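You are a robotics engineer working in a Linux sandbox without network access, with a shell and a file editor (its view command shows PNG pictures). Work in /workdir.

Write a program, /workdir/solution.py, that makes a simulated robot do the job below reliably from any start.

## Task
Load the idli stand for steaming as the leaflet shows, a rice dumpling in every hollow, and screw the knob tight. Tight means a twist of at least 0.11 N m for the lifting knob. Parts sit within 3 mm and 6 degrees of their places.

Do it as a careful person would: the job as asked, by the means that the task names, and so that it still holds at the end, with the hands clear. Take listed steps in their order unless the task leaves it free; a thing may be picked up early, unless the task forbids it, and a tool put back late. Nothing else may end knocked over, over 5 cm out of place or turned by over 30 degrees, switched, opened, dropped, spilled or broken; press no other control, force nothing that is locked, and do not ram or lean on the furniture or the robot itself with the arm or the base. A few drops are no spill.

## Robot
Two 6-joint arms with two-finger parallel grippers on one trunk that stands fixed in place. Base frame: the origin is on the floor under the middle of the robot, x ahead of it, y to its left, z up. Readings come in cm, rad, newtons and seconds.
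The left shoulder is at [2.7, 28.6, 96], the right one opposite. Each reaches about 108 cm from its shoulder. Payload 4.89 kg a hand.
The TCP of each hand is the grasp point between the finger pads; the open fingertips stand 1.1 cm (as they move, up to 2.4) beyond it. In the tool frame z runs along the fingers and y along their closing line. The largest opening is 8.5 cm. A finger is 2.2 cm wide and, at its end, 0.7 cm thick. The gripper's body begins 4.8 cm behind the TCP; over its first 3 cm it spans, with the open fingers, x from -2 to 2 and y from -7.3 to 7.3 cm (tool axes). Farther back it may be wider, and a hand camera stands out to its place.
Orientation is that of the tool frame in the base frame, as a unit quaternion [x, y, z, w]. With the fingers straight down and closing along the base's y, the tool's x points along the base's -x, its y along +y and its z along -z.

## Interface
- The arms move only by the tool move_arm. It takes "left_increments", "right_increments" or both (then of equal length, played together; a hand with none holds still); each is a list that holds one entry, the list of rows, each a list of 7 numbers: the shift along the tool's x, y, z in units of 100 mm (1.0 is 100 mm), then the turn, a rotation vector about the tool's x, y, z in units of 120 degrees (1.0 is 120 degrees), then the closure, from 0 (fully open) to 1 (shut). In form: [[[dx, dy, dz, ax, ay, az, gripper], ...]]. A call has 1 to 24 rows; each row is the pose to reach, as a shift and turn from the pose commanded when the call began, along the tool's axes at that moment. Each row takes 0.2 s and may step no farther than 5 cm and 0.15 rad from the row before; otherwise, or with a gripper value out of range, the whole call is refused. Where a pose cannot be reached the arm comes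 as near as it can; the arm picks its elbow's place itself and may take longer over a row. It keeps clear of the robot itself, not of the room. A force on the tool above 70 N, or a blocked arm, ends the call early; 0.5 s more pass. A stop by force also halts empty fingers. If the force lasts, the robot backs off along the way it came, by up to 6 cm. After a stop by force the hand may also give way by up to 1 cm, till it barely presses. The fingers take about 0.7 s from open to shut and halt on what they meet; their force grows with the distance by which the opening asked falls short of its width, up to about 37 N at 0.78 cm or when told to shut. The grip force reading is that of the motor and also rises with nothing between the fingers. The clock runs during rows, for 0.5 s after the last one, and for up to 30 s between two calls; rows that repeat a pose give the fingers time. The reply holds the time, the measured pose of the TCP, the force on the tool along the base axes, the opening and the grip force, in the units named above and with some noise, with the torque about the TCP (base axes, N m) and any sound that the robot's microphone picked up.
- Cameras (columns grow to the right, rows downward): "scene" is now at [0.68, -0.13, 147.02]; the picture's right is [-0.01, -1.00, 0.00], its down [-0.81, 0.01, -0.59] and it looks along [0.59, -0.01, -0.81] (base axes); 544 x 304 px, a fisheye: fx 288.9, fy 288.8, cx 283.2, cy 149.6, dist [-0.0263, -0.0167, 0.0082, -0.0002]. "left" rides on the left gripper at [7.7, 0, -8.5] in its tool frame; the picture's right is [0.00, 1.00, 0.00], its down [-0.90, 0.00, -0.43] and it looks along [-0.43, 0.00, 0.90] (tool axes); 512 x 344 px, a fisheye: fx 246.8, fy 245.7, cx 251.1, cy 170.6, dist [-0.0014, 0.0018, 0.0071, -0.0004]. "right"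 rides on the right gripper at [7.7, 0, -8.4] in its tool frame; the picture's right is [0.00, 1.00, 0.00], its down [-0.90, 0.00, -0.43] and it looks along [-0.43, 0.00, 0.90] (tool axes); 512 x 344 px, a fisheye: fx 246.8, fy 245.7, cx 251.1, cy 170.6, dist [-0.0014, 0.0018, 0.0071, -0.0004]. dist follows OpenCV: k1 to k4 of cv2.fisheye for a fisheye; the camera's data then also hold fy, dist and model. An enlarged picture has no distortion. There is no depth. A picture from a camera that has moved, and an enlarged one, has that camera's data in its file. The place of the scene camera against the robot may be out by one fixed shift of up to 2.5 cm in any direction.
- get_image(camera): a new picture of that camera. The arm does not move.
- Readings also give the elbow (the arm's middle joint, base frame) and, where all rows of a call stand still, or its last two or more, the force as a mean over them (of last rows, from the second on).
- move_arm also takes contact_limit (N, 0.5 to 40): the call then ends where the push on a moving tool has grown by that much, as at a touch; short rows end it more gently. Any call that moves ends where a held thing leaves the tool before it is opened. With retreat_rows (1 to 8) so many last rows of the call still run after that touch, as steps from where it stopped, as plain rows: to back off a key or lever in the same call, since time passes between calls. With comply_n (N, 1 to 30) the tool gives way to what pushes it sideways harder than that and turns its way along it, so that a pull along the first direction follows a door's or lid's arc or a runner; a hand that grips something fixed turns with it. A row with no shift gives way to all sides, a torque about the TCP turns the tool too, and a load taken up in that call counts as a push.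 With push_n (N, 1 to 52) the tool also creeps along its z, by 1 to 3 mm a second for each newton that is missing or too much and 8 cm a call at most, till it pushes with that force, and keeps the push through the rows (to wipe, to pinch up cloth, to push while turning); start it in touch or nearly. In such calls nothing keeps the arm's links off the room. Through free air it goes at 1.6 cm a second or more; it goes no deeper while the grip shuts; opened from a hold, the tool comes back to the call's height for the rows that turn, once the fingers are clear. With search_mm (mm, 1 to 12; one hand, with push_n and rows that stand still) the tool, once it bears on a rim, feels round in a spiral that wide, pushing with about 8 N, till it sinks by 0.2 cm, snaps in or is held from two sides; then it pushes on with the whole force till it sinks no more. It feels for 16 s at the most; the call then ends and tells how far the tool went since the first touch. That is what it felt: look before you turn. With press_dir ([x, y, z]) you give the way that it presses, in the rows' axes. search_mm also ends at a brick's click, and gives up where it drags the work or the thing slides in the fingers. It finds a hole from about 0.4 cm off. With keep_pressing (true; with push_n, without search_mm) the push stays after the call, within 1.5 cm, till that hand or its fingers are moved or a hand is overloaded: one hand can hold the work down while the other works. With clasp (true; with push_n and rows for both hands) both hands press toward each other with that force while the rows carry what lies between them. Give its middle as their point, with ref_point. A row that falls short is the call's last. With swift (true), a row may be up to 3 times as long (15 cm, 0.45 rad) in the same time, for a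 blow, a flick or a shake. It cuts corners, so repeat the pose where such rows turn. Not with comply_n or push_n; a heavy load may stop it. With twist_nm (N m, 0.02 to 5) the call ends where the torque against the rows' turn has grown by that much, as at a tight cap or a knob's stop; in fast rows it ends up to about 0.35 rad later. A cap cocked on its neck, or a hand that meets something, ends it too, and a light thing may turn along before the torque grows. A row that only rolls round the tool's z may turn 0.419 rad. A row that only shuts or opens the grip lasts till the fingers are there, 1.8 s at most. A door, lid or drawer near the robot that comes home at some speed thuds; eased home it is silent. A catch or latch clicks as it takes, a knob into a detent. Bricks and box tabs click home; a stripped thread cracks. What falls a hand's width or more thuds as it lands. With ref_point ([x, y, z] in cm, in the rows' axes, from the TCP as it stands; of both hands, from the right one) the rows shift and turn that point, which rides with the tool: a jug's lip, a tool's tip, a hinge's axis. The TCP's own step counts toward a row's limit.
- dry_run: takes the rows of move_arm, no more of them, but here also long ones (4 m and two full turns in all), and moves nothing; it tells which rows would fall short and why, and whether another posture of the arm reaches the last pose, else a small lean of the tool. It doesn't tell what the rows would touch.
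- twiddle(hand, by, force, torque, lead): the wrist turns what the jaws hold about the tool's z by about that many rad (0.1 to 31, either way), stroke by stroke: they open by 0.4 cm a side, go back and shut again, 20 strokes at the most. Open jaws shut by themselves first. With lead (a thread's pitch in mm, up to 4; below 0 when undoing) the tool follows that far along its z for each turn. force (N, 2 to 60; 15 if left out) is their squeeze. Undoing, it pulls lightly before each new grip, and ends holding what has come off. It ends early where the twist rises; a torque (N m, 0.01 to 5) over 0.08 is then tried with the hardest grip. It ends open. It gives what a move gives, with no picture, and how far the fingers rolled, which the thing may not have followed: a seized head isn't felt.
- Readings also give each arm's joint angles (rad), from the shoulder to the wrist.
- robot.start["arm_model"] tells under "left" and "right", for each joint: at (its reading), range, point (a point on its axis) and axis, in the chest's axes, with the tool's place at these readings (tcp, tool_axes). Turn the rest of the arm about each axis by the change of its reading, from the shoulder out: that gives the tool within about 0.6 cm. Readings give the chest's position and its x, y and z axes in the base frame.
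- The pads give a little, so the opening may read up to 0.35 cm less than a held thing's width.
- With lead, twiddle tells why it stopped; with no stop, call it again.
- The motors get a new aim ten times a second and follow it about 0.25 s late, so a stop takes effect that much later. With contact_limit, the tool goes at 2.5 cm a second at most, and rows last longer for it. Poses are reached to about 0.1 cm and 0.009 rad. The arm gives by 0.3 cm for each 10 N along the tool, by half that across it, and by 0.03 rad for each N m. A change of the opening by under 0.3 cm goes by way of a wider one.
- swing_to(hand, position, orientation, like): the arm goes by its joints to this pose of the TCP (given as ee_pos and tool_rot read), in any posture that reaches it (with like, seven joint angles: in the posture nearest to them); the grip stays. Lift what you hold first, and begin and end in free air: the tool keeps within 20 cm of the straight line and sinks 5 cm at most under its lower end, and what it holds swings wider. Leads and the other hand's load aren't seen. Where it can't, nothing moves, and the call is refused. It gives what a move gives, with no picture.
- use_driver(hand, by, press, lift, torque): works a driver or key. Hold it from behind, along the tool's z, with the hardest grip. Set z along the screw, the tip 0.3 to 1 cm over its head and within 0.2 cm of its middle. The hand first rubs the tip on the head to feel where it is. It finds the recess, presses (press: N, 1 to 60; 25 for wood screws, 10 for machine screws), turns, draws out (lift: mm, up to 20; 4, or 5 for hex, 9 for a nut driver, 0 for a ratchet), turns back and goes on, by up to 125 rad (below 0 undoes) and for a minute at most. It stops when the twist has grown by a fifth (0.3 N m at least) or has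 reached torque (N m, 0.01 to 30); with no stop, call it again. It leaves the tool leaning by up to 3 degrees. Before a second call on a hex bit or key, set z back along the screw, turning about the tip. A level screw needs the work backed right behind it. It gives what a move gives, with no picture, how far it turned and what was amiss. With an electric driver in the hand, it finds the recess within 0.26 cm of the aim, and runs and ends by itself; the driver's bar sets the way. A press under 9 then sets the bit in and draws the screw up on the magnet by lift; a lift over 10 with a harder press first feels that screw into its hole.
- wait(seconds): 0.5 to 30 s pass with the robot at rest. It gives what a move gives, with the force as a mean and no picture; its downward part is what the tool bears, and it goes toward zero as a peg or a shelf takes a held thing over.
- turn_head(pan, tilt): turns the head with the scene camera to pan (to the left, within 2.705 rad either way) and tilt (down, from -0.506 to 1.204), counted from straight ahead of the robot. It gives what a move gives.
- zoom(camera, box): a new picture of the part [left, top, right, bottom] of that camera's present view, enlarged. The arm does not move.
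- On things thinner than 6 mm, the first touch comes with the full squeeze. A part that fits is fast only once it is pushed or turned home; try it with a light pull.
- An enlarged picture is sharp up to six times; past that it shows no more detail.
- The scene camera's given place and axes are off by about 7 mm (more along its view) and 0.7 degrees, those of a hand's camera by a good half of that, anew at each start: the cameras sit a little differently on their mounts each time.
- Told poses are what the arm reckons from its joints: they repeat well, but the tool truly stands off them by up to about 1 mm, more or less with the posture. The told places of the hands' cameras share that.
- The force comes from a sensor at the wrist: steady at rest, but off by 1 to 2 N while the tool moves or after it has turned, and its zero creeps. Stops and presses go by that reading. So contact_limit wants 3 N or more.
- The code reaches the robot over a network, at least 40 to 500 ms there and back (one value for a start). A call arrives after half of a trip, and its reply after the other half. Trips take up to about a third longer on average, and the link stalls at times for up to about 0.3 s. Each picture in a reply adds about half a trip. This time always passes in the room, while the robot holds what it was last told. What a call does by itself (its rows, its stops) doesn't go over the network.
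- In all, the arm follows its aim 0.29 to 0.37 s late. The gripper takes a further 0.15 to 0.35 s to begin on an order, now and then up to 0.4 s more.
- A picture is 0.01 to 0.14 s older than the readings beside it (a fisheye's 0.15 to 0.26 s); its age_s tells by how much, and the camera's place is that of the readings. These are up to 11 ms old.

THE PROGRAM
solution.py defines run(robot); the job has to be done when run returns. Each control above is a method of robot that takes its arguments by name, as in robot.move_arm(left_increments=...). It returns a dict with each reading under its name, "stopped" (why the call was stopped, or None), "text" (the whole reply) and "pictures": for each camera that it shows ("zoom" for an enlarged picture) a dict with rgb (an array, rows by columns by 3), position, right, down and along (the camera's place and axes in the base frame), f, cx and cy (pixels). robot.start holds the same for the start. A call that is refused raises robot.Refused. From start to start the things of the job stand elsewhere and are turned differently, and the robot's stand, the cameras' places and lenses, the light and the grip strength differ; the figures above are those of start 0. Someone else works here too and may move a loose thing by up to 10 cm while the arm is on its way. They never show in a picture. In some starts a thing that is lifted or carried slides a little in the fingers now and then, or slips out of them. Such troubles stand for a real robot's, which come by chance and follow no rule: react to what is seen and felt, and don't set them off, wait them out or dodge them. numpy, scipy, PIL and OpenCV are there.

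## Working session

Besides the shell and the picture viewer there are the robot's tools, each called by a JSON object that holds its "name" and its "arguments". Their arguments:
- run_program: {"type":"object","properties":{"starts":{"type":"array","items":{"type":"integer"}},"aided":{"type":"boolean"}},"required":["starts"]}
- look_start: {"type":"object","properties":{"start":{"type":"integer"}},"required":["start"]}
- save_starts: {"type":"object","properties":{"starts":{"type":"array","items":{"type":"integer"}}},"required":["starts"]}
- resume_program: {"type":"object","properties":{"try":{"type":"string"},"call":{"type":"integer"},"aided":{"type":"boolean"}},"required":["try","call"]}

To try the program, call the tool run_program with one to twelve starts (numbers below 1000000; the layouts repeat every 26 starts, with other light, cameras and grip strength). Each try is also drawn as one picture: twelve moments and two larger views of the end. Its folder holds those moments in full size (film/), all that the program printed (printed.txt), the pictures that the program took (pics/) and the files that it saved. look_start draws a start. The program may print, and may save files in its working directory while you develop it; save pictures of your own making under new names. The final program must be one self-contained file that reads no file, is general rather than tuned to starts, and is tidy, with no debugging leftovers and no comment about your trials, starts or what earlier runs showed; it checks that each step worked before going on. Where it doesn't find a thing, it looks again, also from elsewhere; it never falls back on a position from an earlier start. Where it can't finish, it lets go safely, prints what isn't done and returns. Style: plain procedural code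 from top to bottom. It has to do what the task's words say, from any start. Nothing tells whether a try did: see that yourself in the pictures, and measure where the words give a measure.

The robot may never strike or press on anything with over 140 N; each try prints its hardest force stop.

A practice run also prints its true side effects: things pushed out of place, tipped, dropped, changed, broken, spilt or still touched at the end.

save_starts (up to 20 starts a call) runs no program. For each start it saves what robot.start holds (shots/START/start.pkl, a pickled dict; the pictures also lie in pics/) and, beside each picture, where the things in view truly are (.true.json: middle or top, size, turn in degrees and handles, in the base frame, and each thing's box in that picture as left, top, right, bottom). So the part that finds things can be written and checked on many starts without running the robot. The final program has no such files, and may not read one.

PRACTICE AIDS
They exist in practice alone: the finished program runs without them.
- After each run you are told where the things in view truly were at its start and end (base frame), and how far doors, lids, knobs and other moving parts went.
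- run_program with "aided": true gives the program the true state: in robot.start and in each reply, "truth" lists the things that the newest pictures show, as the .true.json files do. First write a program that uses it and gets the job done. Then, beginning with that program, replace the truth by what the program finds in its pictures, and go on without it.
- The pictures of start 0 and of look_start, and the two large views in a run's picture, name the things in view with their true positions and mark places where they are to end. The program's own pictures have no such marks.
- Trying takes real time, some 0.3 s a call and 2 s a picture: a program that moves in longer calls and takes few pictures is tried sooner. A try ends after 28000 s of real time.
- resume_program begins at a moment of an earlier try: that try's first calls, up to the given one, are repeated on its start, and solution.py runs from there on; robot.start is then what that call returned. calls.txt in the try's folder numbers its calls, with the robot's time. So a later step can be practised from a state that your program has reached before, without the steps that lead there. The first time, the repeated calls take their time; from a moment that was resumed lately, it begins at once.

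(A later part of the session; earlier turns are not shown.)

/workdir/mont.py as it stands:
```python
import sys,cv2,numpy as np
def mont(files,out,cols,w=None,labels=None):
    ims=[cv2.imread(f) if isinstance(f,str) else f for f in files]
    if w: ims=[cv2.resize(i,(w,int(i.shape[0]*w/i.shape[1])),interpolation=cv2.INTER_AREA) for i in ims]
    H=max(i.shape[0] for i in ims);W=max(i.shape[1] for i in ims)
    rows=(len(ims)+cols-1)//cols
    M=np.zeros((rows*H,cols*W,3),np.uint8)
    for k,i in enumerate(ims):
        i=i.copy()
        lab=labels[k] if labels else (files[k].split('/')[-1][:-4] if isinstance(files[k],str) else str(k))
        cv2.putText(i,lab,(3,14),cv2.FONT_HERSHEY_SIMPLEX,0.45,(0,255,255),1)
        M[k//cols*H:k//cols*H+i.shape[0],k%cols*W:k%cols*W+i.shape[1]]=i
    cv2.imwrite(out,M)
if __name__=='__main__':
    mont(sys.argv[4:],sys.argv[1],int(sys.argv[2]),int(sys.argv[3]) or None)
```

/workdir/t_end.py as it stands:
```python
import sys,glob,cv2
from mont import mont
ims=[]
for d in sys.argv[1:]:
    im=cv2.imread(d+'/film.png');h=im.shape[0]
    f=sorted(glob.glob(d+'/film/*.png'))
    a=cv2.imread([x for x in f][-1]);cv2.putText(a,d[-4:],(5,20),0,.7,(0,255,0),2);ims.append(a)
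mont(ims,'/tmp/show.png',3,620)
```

```bash
cd /workdir && sed -n 1000,1474p solution.py
```

```text
def examine(job, thing):
    """Set the place of a spacer or the knob from enlarged pictures from three sides. Gives its axis if it is there."""
    hand, pics = nearer_hand(job, thing["base"]), []
    for side in CLOSE_VIEWS:
        pic = view(job, hand, thing["base"], *side)
        middle = np.clip(project(pic, thing["base"] + [0, 0, 1.2]), 48, np.array(pic["rgb"].shape[1::-1]) - 48)
        pics.append(look(job, hand, [int(pixel) for pixel in (*(middle - 48), *(middle + 48))]))
    for found in find_small(pics, thing["kind"], on_support(job, around(thing["base"], 2.5, 0.25)), 1):
        quality, base, axis = resting_pose(pics, thing["kind"], on_support(job, around(found, 2, 0.15)))
        if quality > 0.46:
            thing.update(base=base, doubt=0)
            return axis
    job["missed"][thing["kind"]].append(thing["base"])
    thing["doubt"] += 1
    return None


def check_stand(job, pic):
    """Make sure that the stand is where it was, and follow small shifts. Gives its top plate's place and axes."""
    if job["plates"]:
        base, axes, quality = fit(pic, "plate", top_plate(job), turned(job["yaw"]), ROCK)
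    else:
        base, axes, quality = fit(pic, "foot", job["stand"], np.eye(3), SLIDE)
    covered_up = job["held"] == "plate"
    if quality < (0.1 if covered_up else 0.25) or gap(base, job["stand"]) > 0.8:
        raise RuntimeError("the stand is not seen where it was")
    if not covered_up:
        stand_is_at(job, base, 1 - 0.15 / max(gap(base, job["stand"]), 0.15))
        job["yaw"] += wrap(yaw_of(axes) - job["yaw"])
    return base, axes


def count_if_on_rod(job, pic, kind):
    """Look for the next plate, spacer or knob in its place on the rod, and count it if it is there."""
    if kind == "plate":
        base, axes, quality = find_round(pic, kind, seat(job), 0.9)
        there = quality > 0.34 and gap(base, job["stand"]) < 1.2
        if there:
            job["below"] += wrap(job["yaw"] - job["below"], THIRD) / max(job["plates"], 1)
            job.update(yaw=yaw_of(axes), filled=set(), turns=0)
    else:
        scores = blob_scores(pic, kind, around(seat(job) + [0, 0, BLOB[kind][1]], 0.8, 0.2))
        there = np.nan_to_num(scores).max() > (0.58 if kind == "knob" else 0.18)
    job[kind + "s"] += bool(there)
    return there


def inspect_stand(job, hand):
    """Find the stand from above, even if it has been moved, and see what is on it."""
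    take_over(job, hand)
    job["knobs"], scores = 0, []
    for aside in (0, 45, -45, 20, -20):
        pic = view(job, hand, top_plate(job) if job["plates"] else job["stand"], aside, 20, 32, 27)
        awaited = "knob" if job["plates"] == 3 and not job["knobs"] else next_part(job)
        if awaited in ("plate", "spacer", "knob") and not job["held"]:
            count_if_on_rod(job, pic, awaited)
        if job["plates"]:
            base, axes, quality = fit(pic, "plate", *find_round(pic, "plate", top_plate(job), 11)[:2], ROCK, (0.4, 0.3))
        else:
            base, axes, quality = find_round(pic, "foot", job["stand"], 11)
        if quality < 0.3:
            continue
        turn, moved = wrap(yaw_of(axes) - job["yaw"], THIRD), gap(base, job["stand"]) > 1
        job["yaw"], job["below"] = job["yaw"] + turn, job["below"] + turn * moved
        stand_is_at(job, base, 1 if moved else 1 / (len(scores) + 1))
        scores = [] if moved else scores + [hollow_scores(pic, base, turned(job["yaw"]), job["knobs"])]
        if len(scores) == 2:
            if job["plates"] > job["spacers"]:
                mean = (np.fmax(*scores) + np.fmin(*scores)) / 2
                job["filled"] |= set(np.flatnonzero(mean > FILLED))
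                job["filled"] -= set(np.flatnonzero(mean < FILLED - 0.1))
            return
    raise RuntimeError("the stand was not found")


# ---------------------------------------------------------------- handling

def let_go(job, pose):
    """Open the fingers a little and draw the hand straight up to a pose."""
    set_fingers(job, job["hand"], opening_for(job["held"]) - 0.3)
    job["held"] = None
    go(job, job["hand"], [pose])


def take_hold(job, hand, kind, pose):
    """Go down gently to a grip from above it and shut the fingers."""
    job["hand"], start = hand, pose_of(job, hand)
    go(job, hand, [raised(pose, 4)])
    job["held"] = kind
    if not move(job, hand, [pose], step=1, contact_limit=5) or pose_of(job, hand)[2] < pose[2] + 0.25:
        set_fingers(job, hand, GRIP[kind][2] - (0.6 if kind == "dumpling" else 1.5))
    if not holding(job):
        let_go(job, start)
        raise RuntimeError(f"the fingers did not get hold of the {kind}")


def hover(job, hand, kind, pose):
    """Bring a hand to a pose, opened for a part."""
    take_over(job, hand)
    set_fingers(job, hand, opening_for(kind))
    travel(job, hand, pose)


def lower(job, pose, limit=6):
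    """Let the load down till it bears on something. Gives how far over the pose that was."""
    move(job, job["hand"], [raised(pose, -0.4)], step=1, contact_limit=limit)
    return pose_of(job, job["hand"])[2] - pose[2]


def choose(job, kind, target, yaw):
    """The two grips, the hand and the thing for the next part; things near the stand go first."""
    things = sorted((thing for thing in job["things"] if thing["kind"] == kind),
                    key=lambda thing: (thing["doubt"], gap(thing["base"], job["stand"])))
    plans = []
    for thing in things:
        for hand in ("left", "right") if kind == "plate" else ("right", "left"):
            turn = None if yaw is None else yaw - yaw_of(thing["axes"])
            plans.append((*plan_transfer(job, hand, kind, thing, target, turn), hand, thing))
            if plans[-1][0] > 1.45:
                break
        if max(plan[0] for plan in plans) > 1:
            break
    best = max(plans, key=lambda plan: plan[0] / (1 + 8 * plan[-1]["doubt"]), default=[0])
    if best[0] <= 0:
        raise RuntimeError(f"no {kind} was found where a hand can take it")
    return best[1:]


def fetch(job, kind, target, yaw=None):
    """Pick up a part for a place on the stand. Gives the heading and lean to put it there with."""
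    for _ in range(5):
        pick, put, hand, thing = choose(job, kind, target, yaw)
        hover(job, hand, kind, raised(pick, HOVER))
        expected = thing["base"]
        if not measure(job, look(job, hand), thing):
            job["missed"][kind].append(expected)
            raise RuntimeError(f"the {kind} is not where it was seen")
        pick = grip_poses(kind, thing["base"], pick[3], pick[4])
        score = grip_scores(job, hand, kind, pick, HOVER, obstacles(job, thing))[0]
        if gap(expected, thing["base"]) < (0.8 if score > 1.2 else 0.2):
            break
    job["missed"][kind].append(thing["base"])
    take_hold(job, hand, kind, pick[0])
    job["missed"][kind].pop()
    job["things"], job["origin"] = [other for other in job["things"] if other is not thing], thing["base"]
    go(job, hand, [raised(pick[0], 5)])
    if yaw is not None:
        put[3] += np.clip(wrap(yaw - yaw_of(thing["axes"]) - put[3] + pick[0, 3], THIRD), -3 * DEG, 3 * DEG)
    return put[3:]


def set_down(job):
    """Put the load back on the table, at the free spot nearest to where it came from."""
    hand, kind = job["hand"], job["held"]
    take_over(job, hand)
    radius, lean, allowed = PLATE_R if kind == "plate" else KNOB_R, pose_of(job, hand)[4:], 1.2
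    spots = on_support(job, around(job["origin"], 45, 1.5))
    spots = spots[(spots[:, 0] > 60 + radius) & (spots[:, 1] < 42 - radius) & (spots[:, 2] == TABLE)]
    for spot in sorted(spots, key=lambda spot: gap(spot, job["origin"])):
        if allowed > 4 or distances(job, spot, obstacles(job)) < radius + 0.3:
            continue
        poses, scores = rate_grips(job, hand, kind, spot, HOVER, lean, obstacles(job))
        if scores.max() > 0.8:
            pose = poses[0, np.argmax(scores)]
            travel(job, hand, raised(pose, 6))
            if lower(job, pose, 4) < allowed:
                return let_go(job, raised(pose, HOVER))
            go(job, hand, [raised(pose, HOVER)])
            job["things"].append({"kind": "dumpling", "base": spot})
            allowed += 1
    raise RuntimeError(f"the {kind} could not be set down")


def lay_flat(job, thing):
    """Take a plate off what it leans on, and set it down level."""
    score, hand, pick, lean = max((plan_lifting(job, hand, thing) for hand in job["axis"]), key=lambda plan: plan[0])
    if score <= 0:
        raise RuntimeError("a leaning plate is out of reach")
    hover(job, hand, "plate", raised(pick, HOVER))
    take_hold(job, hand, "plate", pick)
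    go(job, hand, [raised(pick, 8), np.array([*raised(pick, 8)[:4], lean])])
    set_down(job)


def stand_up(job, thing):
    """If a spacer or the knob has fallen over, put it upright on a free spot. Tells whether it was there at all."""
    for _ in range(4):
        axis = examine(job, thing)
        if axis is None or axis[2] > 0.9:
            return axis is not None
        plans = [plan_righting(job, hand, thing, axis) for hand in job["axis"]]
        score, hand, pick, put = max(plans, key=lambda plan: plan[0])
        if score < -6:
            break
        hover(job, hand, thing["kind"], raised(pick, HOVER))
        take_hold(job, hand, thing["kind"], pick)
        job["origin"] = thing["base"] = on_support(job, put[:3] + 2.3 * axes_of(put)[:, 2])
        go(job, hand, [raised(pick, 6)])
        travel(job, hand, raised(put, 6))
        lower(job, put, 3)
        let_go(job, raised(put, HOVER))
    thing["doubt"] = 2
    return True


def find_rod(job, kind, pose):
    """Lower a part on to the rod, feeling for it where it does not go on at once. Tells whether it reached its seat."""
    hand, short = job["hand"], lower(job, pose)
    if kind == "knob":
        highest = short
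        for ahead, aside in DABS[1:3] + DABS:
            if short < max(0.28, highest - 0.28) or not holding(job):
                return holding(job)
            spot = pose + [*(ahead * bearing(pose[3]) + aside * bearing(pose[3] + np.pi / 2)), 0, 0]
            go(job, hand, [raised(pose_of(job, hand), highest + 0.4 - short), raised(spot, highest + 0.4)])
            short = lower(job, spot)
            highest = max(highest, short)
        return False
    for width in (5, 9):
        if short < 0.6 or not holding(job):
            break
        down = tool_axes(job, hand).T @ [0, 0, -1]
        send(job, hand, [[0] * 6] * 3, push_n=6, search_mm=width, press_dir=down.tolist())
        short = lower(job, np.array([*pose_of(job, hand)[:2], *pose[2:]]))
    return short < 1.2 and holding(job)


def thread(job, kind):
    """Put a plate, a spacer or the knob on the rod."""
    yaw = job["yaw"] if job["plates"] else handy_yaw(job)
    grip = fetch(job, kind, seat(job), yaw if kind == "plate" else None)
    hand, rise = job["hand"], rise_over_rod(seat(job))
    travel(job, hand, raised(grip_poses(kind, seat(job), *grip)[0], rise))
    check_stand(job, look(job, hand))
    pose = grip_poses(kind, seat(job), *grip)[0]
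    go(job, hand, [raised(pose, rise - 0.6)])
    if not find_rod(job, kind, pose):
        raise RuntimeError(f"the {kind} did not go on the rod")
    let_go(job, np.array([*pose_of(job, hand)[:2], pose[2] + max(rise, 7), *grip]))
    job["rolled"], pic = 0.0, look(job, hand)
    if not count_if_on_rod(job, pic, kind):
        raise RuntimeError(f"the {kind} is not seen on the rod")
    job["grip"] = grip - [job["yaw"], 0]
    check_stand(job, pic)


def askew(job):
    """The turn that would bring the top plate's hollows over those below, if it is worth making now."""
    if job["plates"] == job["spacers"] or job["knobs"] or job["turns"] >= 6:
        return 0
    if job["plates"] == 1:
        turn, bearable = wrap(handy_yaw(job) - job["yaw"], THIRD), (20, 35, 60, 60)
    else:
        turn, bearable = wrap(job["below"] - job["yaw"], THIRD), (1.5, 5, 2.5, 2)
    return turn if abs(turn) > bearable[len(job["filled"])] * DEG else 0


def turn_plate(job):
    """Turn the top plate on the rod. Its hub has eight flats; gripping two of them squarely does not disturb it."""
    job["turns"] += 1
    turn, rise = np.clip(askew(job), -30 * DEG, 30 * DEG), max(rise_over_rod(top_plate(job)), 7)
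    square, lean, plans = job["grip"][0] + job["yaw"], job["grip"][1], []
    for hand in SIDE:
        straight = straight_heading(hand, job["stand"])
        headings = square + 3 * DEG * (np.round((straight - square) / (3 * DEG)) + np.arange(-32, 33))
        ends = [grip_poses("plate", top_plate(job), headings + part, lean) for part in (0, turn / 2, turn)]
        scores = np.min([grip_scores(job, hand, "plate", poses, rise, obstacles(job, "face")) for poses in ends], 0)
        dislike = 2 * np.abs(wrap(headings - square, 45 * DEG)) + 0.1 * np.abs(headings - straight)
        scores = np.where(scores > 0, scores + 1 - dislike + 0.3 * (hand == job["hand"]), -1)
        plans.append((scores.max(), hand, headings[np.argmax(scores)]))
    score, hand, heading = max(plans)
    if score < 0:
        return
    take_over(job, hand)
    pick, put = grip_poses("plate", top_plate(job), [heading, heading + turn], lean)
    hover(job, hand, "plate", raised(pick, rise))
    take_hold(job, hand, "plate", pick)
    move(job, hand, along_path([pick, raised(put, 0.1)], 1, 0.04))
    let_go(job, raised(put, rise))
    job["yaw"] += turn
    check_stand(job, look(job, hand))
    job["grip"] = put[3:] - [job["yaw"], 0]


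def fill_hollow(job):
    """Lay a dumpling in the empty hollow that is farthest away."""
    nests = hollows_of(top_plate(job), turned(job["yaw"]), NEST_H + DROP)
    number = max({0, 1, 2} - job["filled"], key=lambda number: gap(nests[number], shoulder("right")))
    grip = fetch(job, "dumpling", nests[number])
    hand, rise = job["hand"], rise_over_rod(nests[number])
    travel(job, hand, raised(grip_poses("dumpling", nests[number], *grip)[0], rise))
    nest = hollows_of(*check_stand(job, look(job, hand)), NEST_H + DROP)[number]
    pose = grip_poses("dumpling", nest, *grip)[0]
    go(job, hand, [raised(pose, rise)])
    short = lower(job, raised(pose, 0.4), 4) + 0.4
    if 2 < short < 4 and holding(job):
        job["filled"].add(number)
    if short > 1 or not holding(job):
        raise RuntimeError("the dumpling did not get down to its hollow")
    let_go(job, raised(pose, max(rise, 9)))
    job["filled"].add(number)
    pic = look(job, hand)
    if hollow_scores(pic, *check_stand(job, pic), job["knobs"])[number] < FILLED:
        raise RuntimeError("the dumpling is not seen in its hollow")


def shift_stand(job, spot):
    """Lift the stand by its rod and set it a little nearer, where both arms can work on it."""
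    leans, posts, plans = np.array(LEANS["foot"]) * DEG, obstacles(job, "stand"), []
    above = [0, 0, np.clip(seat(job)[2] - TABLE - 10.4, 0, 3.4)]
    for hand in job["axis"]:
        picks, here = rate_grips(job, hand, "foot", job["stand"] + above, 7, leans, posts)
        there = rate_grips(job, hand, "foot", spot + above, 7, leans, posts)[1]
        best = np.unravel_index(np.argmax(np.minimum(here, there)), here.shape)
        plans.append((np.minimum(here, there)[best], hand, tuple(picks[best][3:])))
    score, hand, grip = max(plans)
    if score <= 0:
        raise RuntimeError("the stand is out of reach")
    hover(job, hand, "foot", raised(grip_poses("foot", job["stand"] + above, *grip)[0], 7))
    check_stand(job, look(job, hand))
    pick, put = [grip_poses("foot", base + above, *grip)[0] for base in (job["stand"], spot)]
    swept = job["stand"] + np.linspace(0, 1, 20)[:, None] * (spot - job["stand"])
    lift = 1.0 if distances(job, swept, posts).min() > (PLATE_R if job["plates"] else FOOT_R) + 0.3 else 4.5
    take_hold(job, hand, "foot", pick)
    move(job, hand, [raised(pick, lift), raised(put, lift)], step=0.6)
    if holding(job):
        lower(job, np.array([*pose_of(job, hand)[:2], *put[2:]]))
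    stand_is_at(job, job["stand"] + (pose_of(job, hand) - pick)[:3])
    let_go(job, raised(pose_of(job, hand), 7))
    inspect_stand(job, hand)


def twist_after(job, hand, turn):
    """Turn the upright hand a little clockwise and read the twist on it."""
    send(job, hand, [[0, 0, 0, 0, 0, turn / THIRD]] * (3 if turn else 1))
    return job["now"][hand + "_ft_torque"][2]


def screw_knob(job):
    """Run the knob down its thread, then turn it on in small steps till the mean of the twists read is enough."""
    sunk = [0, 0, 0.1 - min(job["rolled"] * PITCH_MM / (20 * np.pi), THREAD_H)]
    posts = obstacles(job, "knob")
    plans = [(hand, *rate_grips(job, hand, "knob", seat(job) + sunk, 4.5, np.zeros(1), posts)) for hand in SIDE]
    hand, poses, scores = max(plans, key=lambda plan: plan[2].max())
    grip = poses[0, np.argmax(scores), 3:]
    job["hand"] = hand
    hover(job, hand, "knob", raised(grip_poses("knob", seat(job) + sunk, *grip)[0], 4.5))
    check_stand(job, look(job, hand))
    if move(job, hand, grip_poses("knob", seat(job) + sunk, *grip), step=1, contact_limit=5):
        raise RuntimeError("the fingers did not get round the knob")
    for _ in range(6):
        job["now"] = job["robot"].twiddle(hand=hand, by=14, force=15, torque=0.07, lead=PITCH_MM)
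        job["rolled"] += job["now"].get("fingers rolled", 0)
        seated = "twist" in (job["now"]["stopped"] or "") and job["rolled"] > 25
        if seated:
            break
    set_fingers(job, hand, opening_for("knob"))
    if not seated:
        raise RuntimeError("the knob did not run down its thread")
    go(job, hand, [np.array([*pose_of(job, hand)[:3], grip[0] + 0.4, 0])])
    zero = np.mean([twist_after(job, hand, 0) for _ in range(4)])
    job["held"], twists = "knob", [0.0] * 4
    set_fingers(job, hand, GRIP["knob"][2] - 1.5)
    while len(twists) < 26 and holding(job) and np.mean(twists[-4:]) < TWIST_AIM:
        twists.append(twist_after(job, hand, 0.04) - zero)
    job["twist"] = np.convolve(twists, np.full(4, 0.25)).max()
    let_go(job, raised(pose_of(job, hand), 5))
    if job["twist"] < TWIST_LEAST:
        raise RuntimeError("the knob did not come tight")


# ---------------------------------------------------------------- the job

def free_hand(job):
    """Open a hand that has lost its load, and draw it up clear of the rod."""
    hand = job["hand"]
    if job["held"] and not holding(job):
        set_fingers(job, hand, opening_for(job["held"]))
        job["held"] = None
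    pose = pose_of(job, hand)
    if pose[2] < TABLE + ROD_H + 7:
        move(job, hand, [raised(pose, TABLE + ROD_H + 7 - pose[2])])


def get_bearings(job):
    """Find the stand and everything loose, at the start and after any setback."""
    free_hand(job)
    if job["axis"]:
        inspect_stand(job, OTHER[job["hand"]] if job["held"] else "right")
    else:
        find_stand(job, close_pictures(job) if job["table"] else first_look(job))
        calibrate(job, "right")
    if job["held"]:
        set_down(job)
    kind = next_part(job)
    for _ in range(3 if kind else 0):
        take_stock(job, close_pictures(job))
        leaning = [thing for thing in job["things"] if thing["kind"] == "plate" and thing["base"][2] > TABLE + 0.01]
        if not leaning:
            break
        lay_flat(job, max(leaning, key=lambda thing: thing["base"][2]))
    if kind in RESTS:
        loose = COUNT[kind] - used(job, kind)
        for thing in job["things"]:
            if thing["kind"] == kind and loose:
                loose -= stand_up(job, thing)


def next_step(job):
    spot, kind = stand_spot(job), next_part(job)
    if kind and gap(spot, job["stand"]) > 0 and job["shifts"] < 4:
        job["shifts"] += 1
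        shift_stand(job, spot)
    elif "left" not in job["axis"]:
        calibrate(job, "left")
    elif askew(job):
        turn_plate(job)
    elif kind == "dumpling":
        fill_hollow(job)
    elif kind:
        thread(job, kind)
    else:
        screw_knob(job)


def load_stand(job):
    """Work step by step; after a setback look at everything anew. Gives the last setback if too many come in a row."""
    setbacks, sure, most = 0, False, 0
    while job["twist"] < TWIST_LEAST:
        try:
            if not sure:
                get_bearings(job)
            sure = True
            next_step(job)
        except (RuntimeError, job["robot"].Refused) as trouble:
            setbacks, sure = setbacks + 1, False
            if setbacks == PATIENCE:
                return trouble
            print(f"Looking again, as {trouble}.")
        done = sum(used(job, kind) for kind in COUNT)
        if done > most:
            setbacks, most = 0, done
    return None


def run(robot):
    job = {
        # The robot: its last readings, what it holds and where that came from.
        "robot": robot, "now": robot.start, "closure": {"left": 0, "right": 0},
        "hand": "left", "held": None, "origin": None,
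        # For each hand's camera: how it sits, the table's colour and the stand's axis as it sees them.
        "mount": {hand: np.zeros(6) for hand in SIDE}, "table": {}, "axis": {},
        # The room. Until they are seen, the wall counts as near and the stand as far out of the way.
        "wall": -68.0, "stand": np.array([200, 0, TABLE]), "leaflet": None, "tray": None,
        "things": [], "missed": {kind: [] for kind in COUNT},
        # The work so far: the parts on the stand, the turn of its top plate and of those below, the knob.
        "shifts": 0, "plates": 0, "spacers": 0, "knobs": 0, "filled": set(),
        "yaw": 0.0, "below": 0.0, "turns": 0, "grip": np.array([0, 36 * DEG]), "rolled": 0.0, "twist": 0.0}
    trouble = load_stand(job)
    if trouble:
        tally = ", ".join(f"{used(job, kind)} of {COUNT[kind]} {kind}s" for kind in COUNT)
        print(f"Not done, as {trouble}. The knob is not tight, and the stand holds {tally}.")
    else:
        print(f"The stand is loaded, and the knob took a twist of {job['twist']:.2f} N m.")
    try:
        if holding(job):
            above = pose_of(job, job["hand"])
            lower(job, raised(above, TABLE + 2 - above[2]), 4)
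            let_go(job, above)
        free_hand(job)
        for hand in SIDE:
            travel(job, hand, REST[hand])
    except (RuntimeError, robot.Refused) as trouble:
        print(f"The hands are not back at rest, as {trouble}.")
```

```bash
cd /workdir && python3 t_end.py runs/038_start*
```

```text
(no output)
```

View /tmp/show.png

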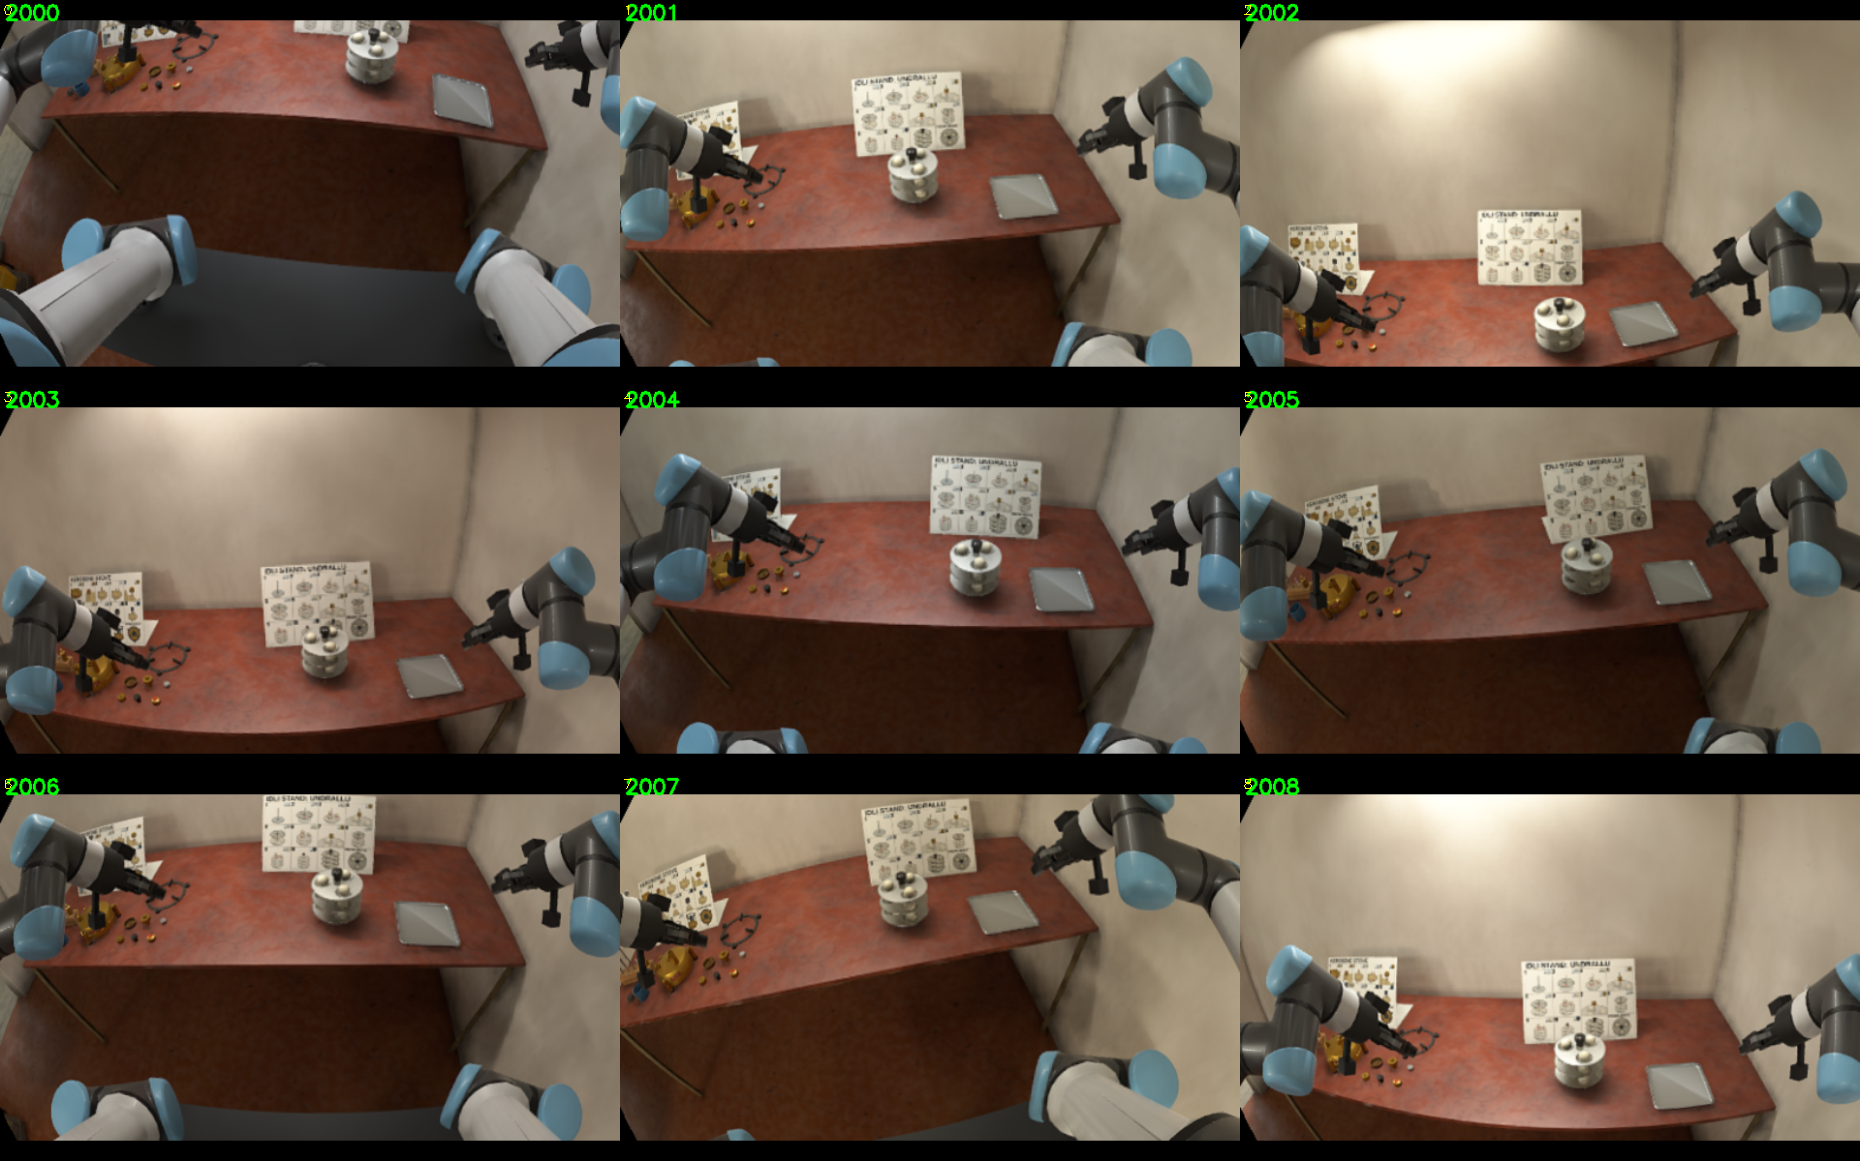

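```bash
cd /workdir && python3 t_end.py runs/039_start*; ls runs/038_start2001; cat runs/038_start2001/printed.txt
```

```text
calls.txt
film
film.png
pics
printed.txt
solution.py
Looking again, as the plate slipped out of the fingers.
The stand is loaded, and the knob took a twist of 0.16 N m.
```

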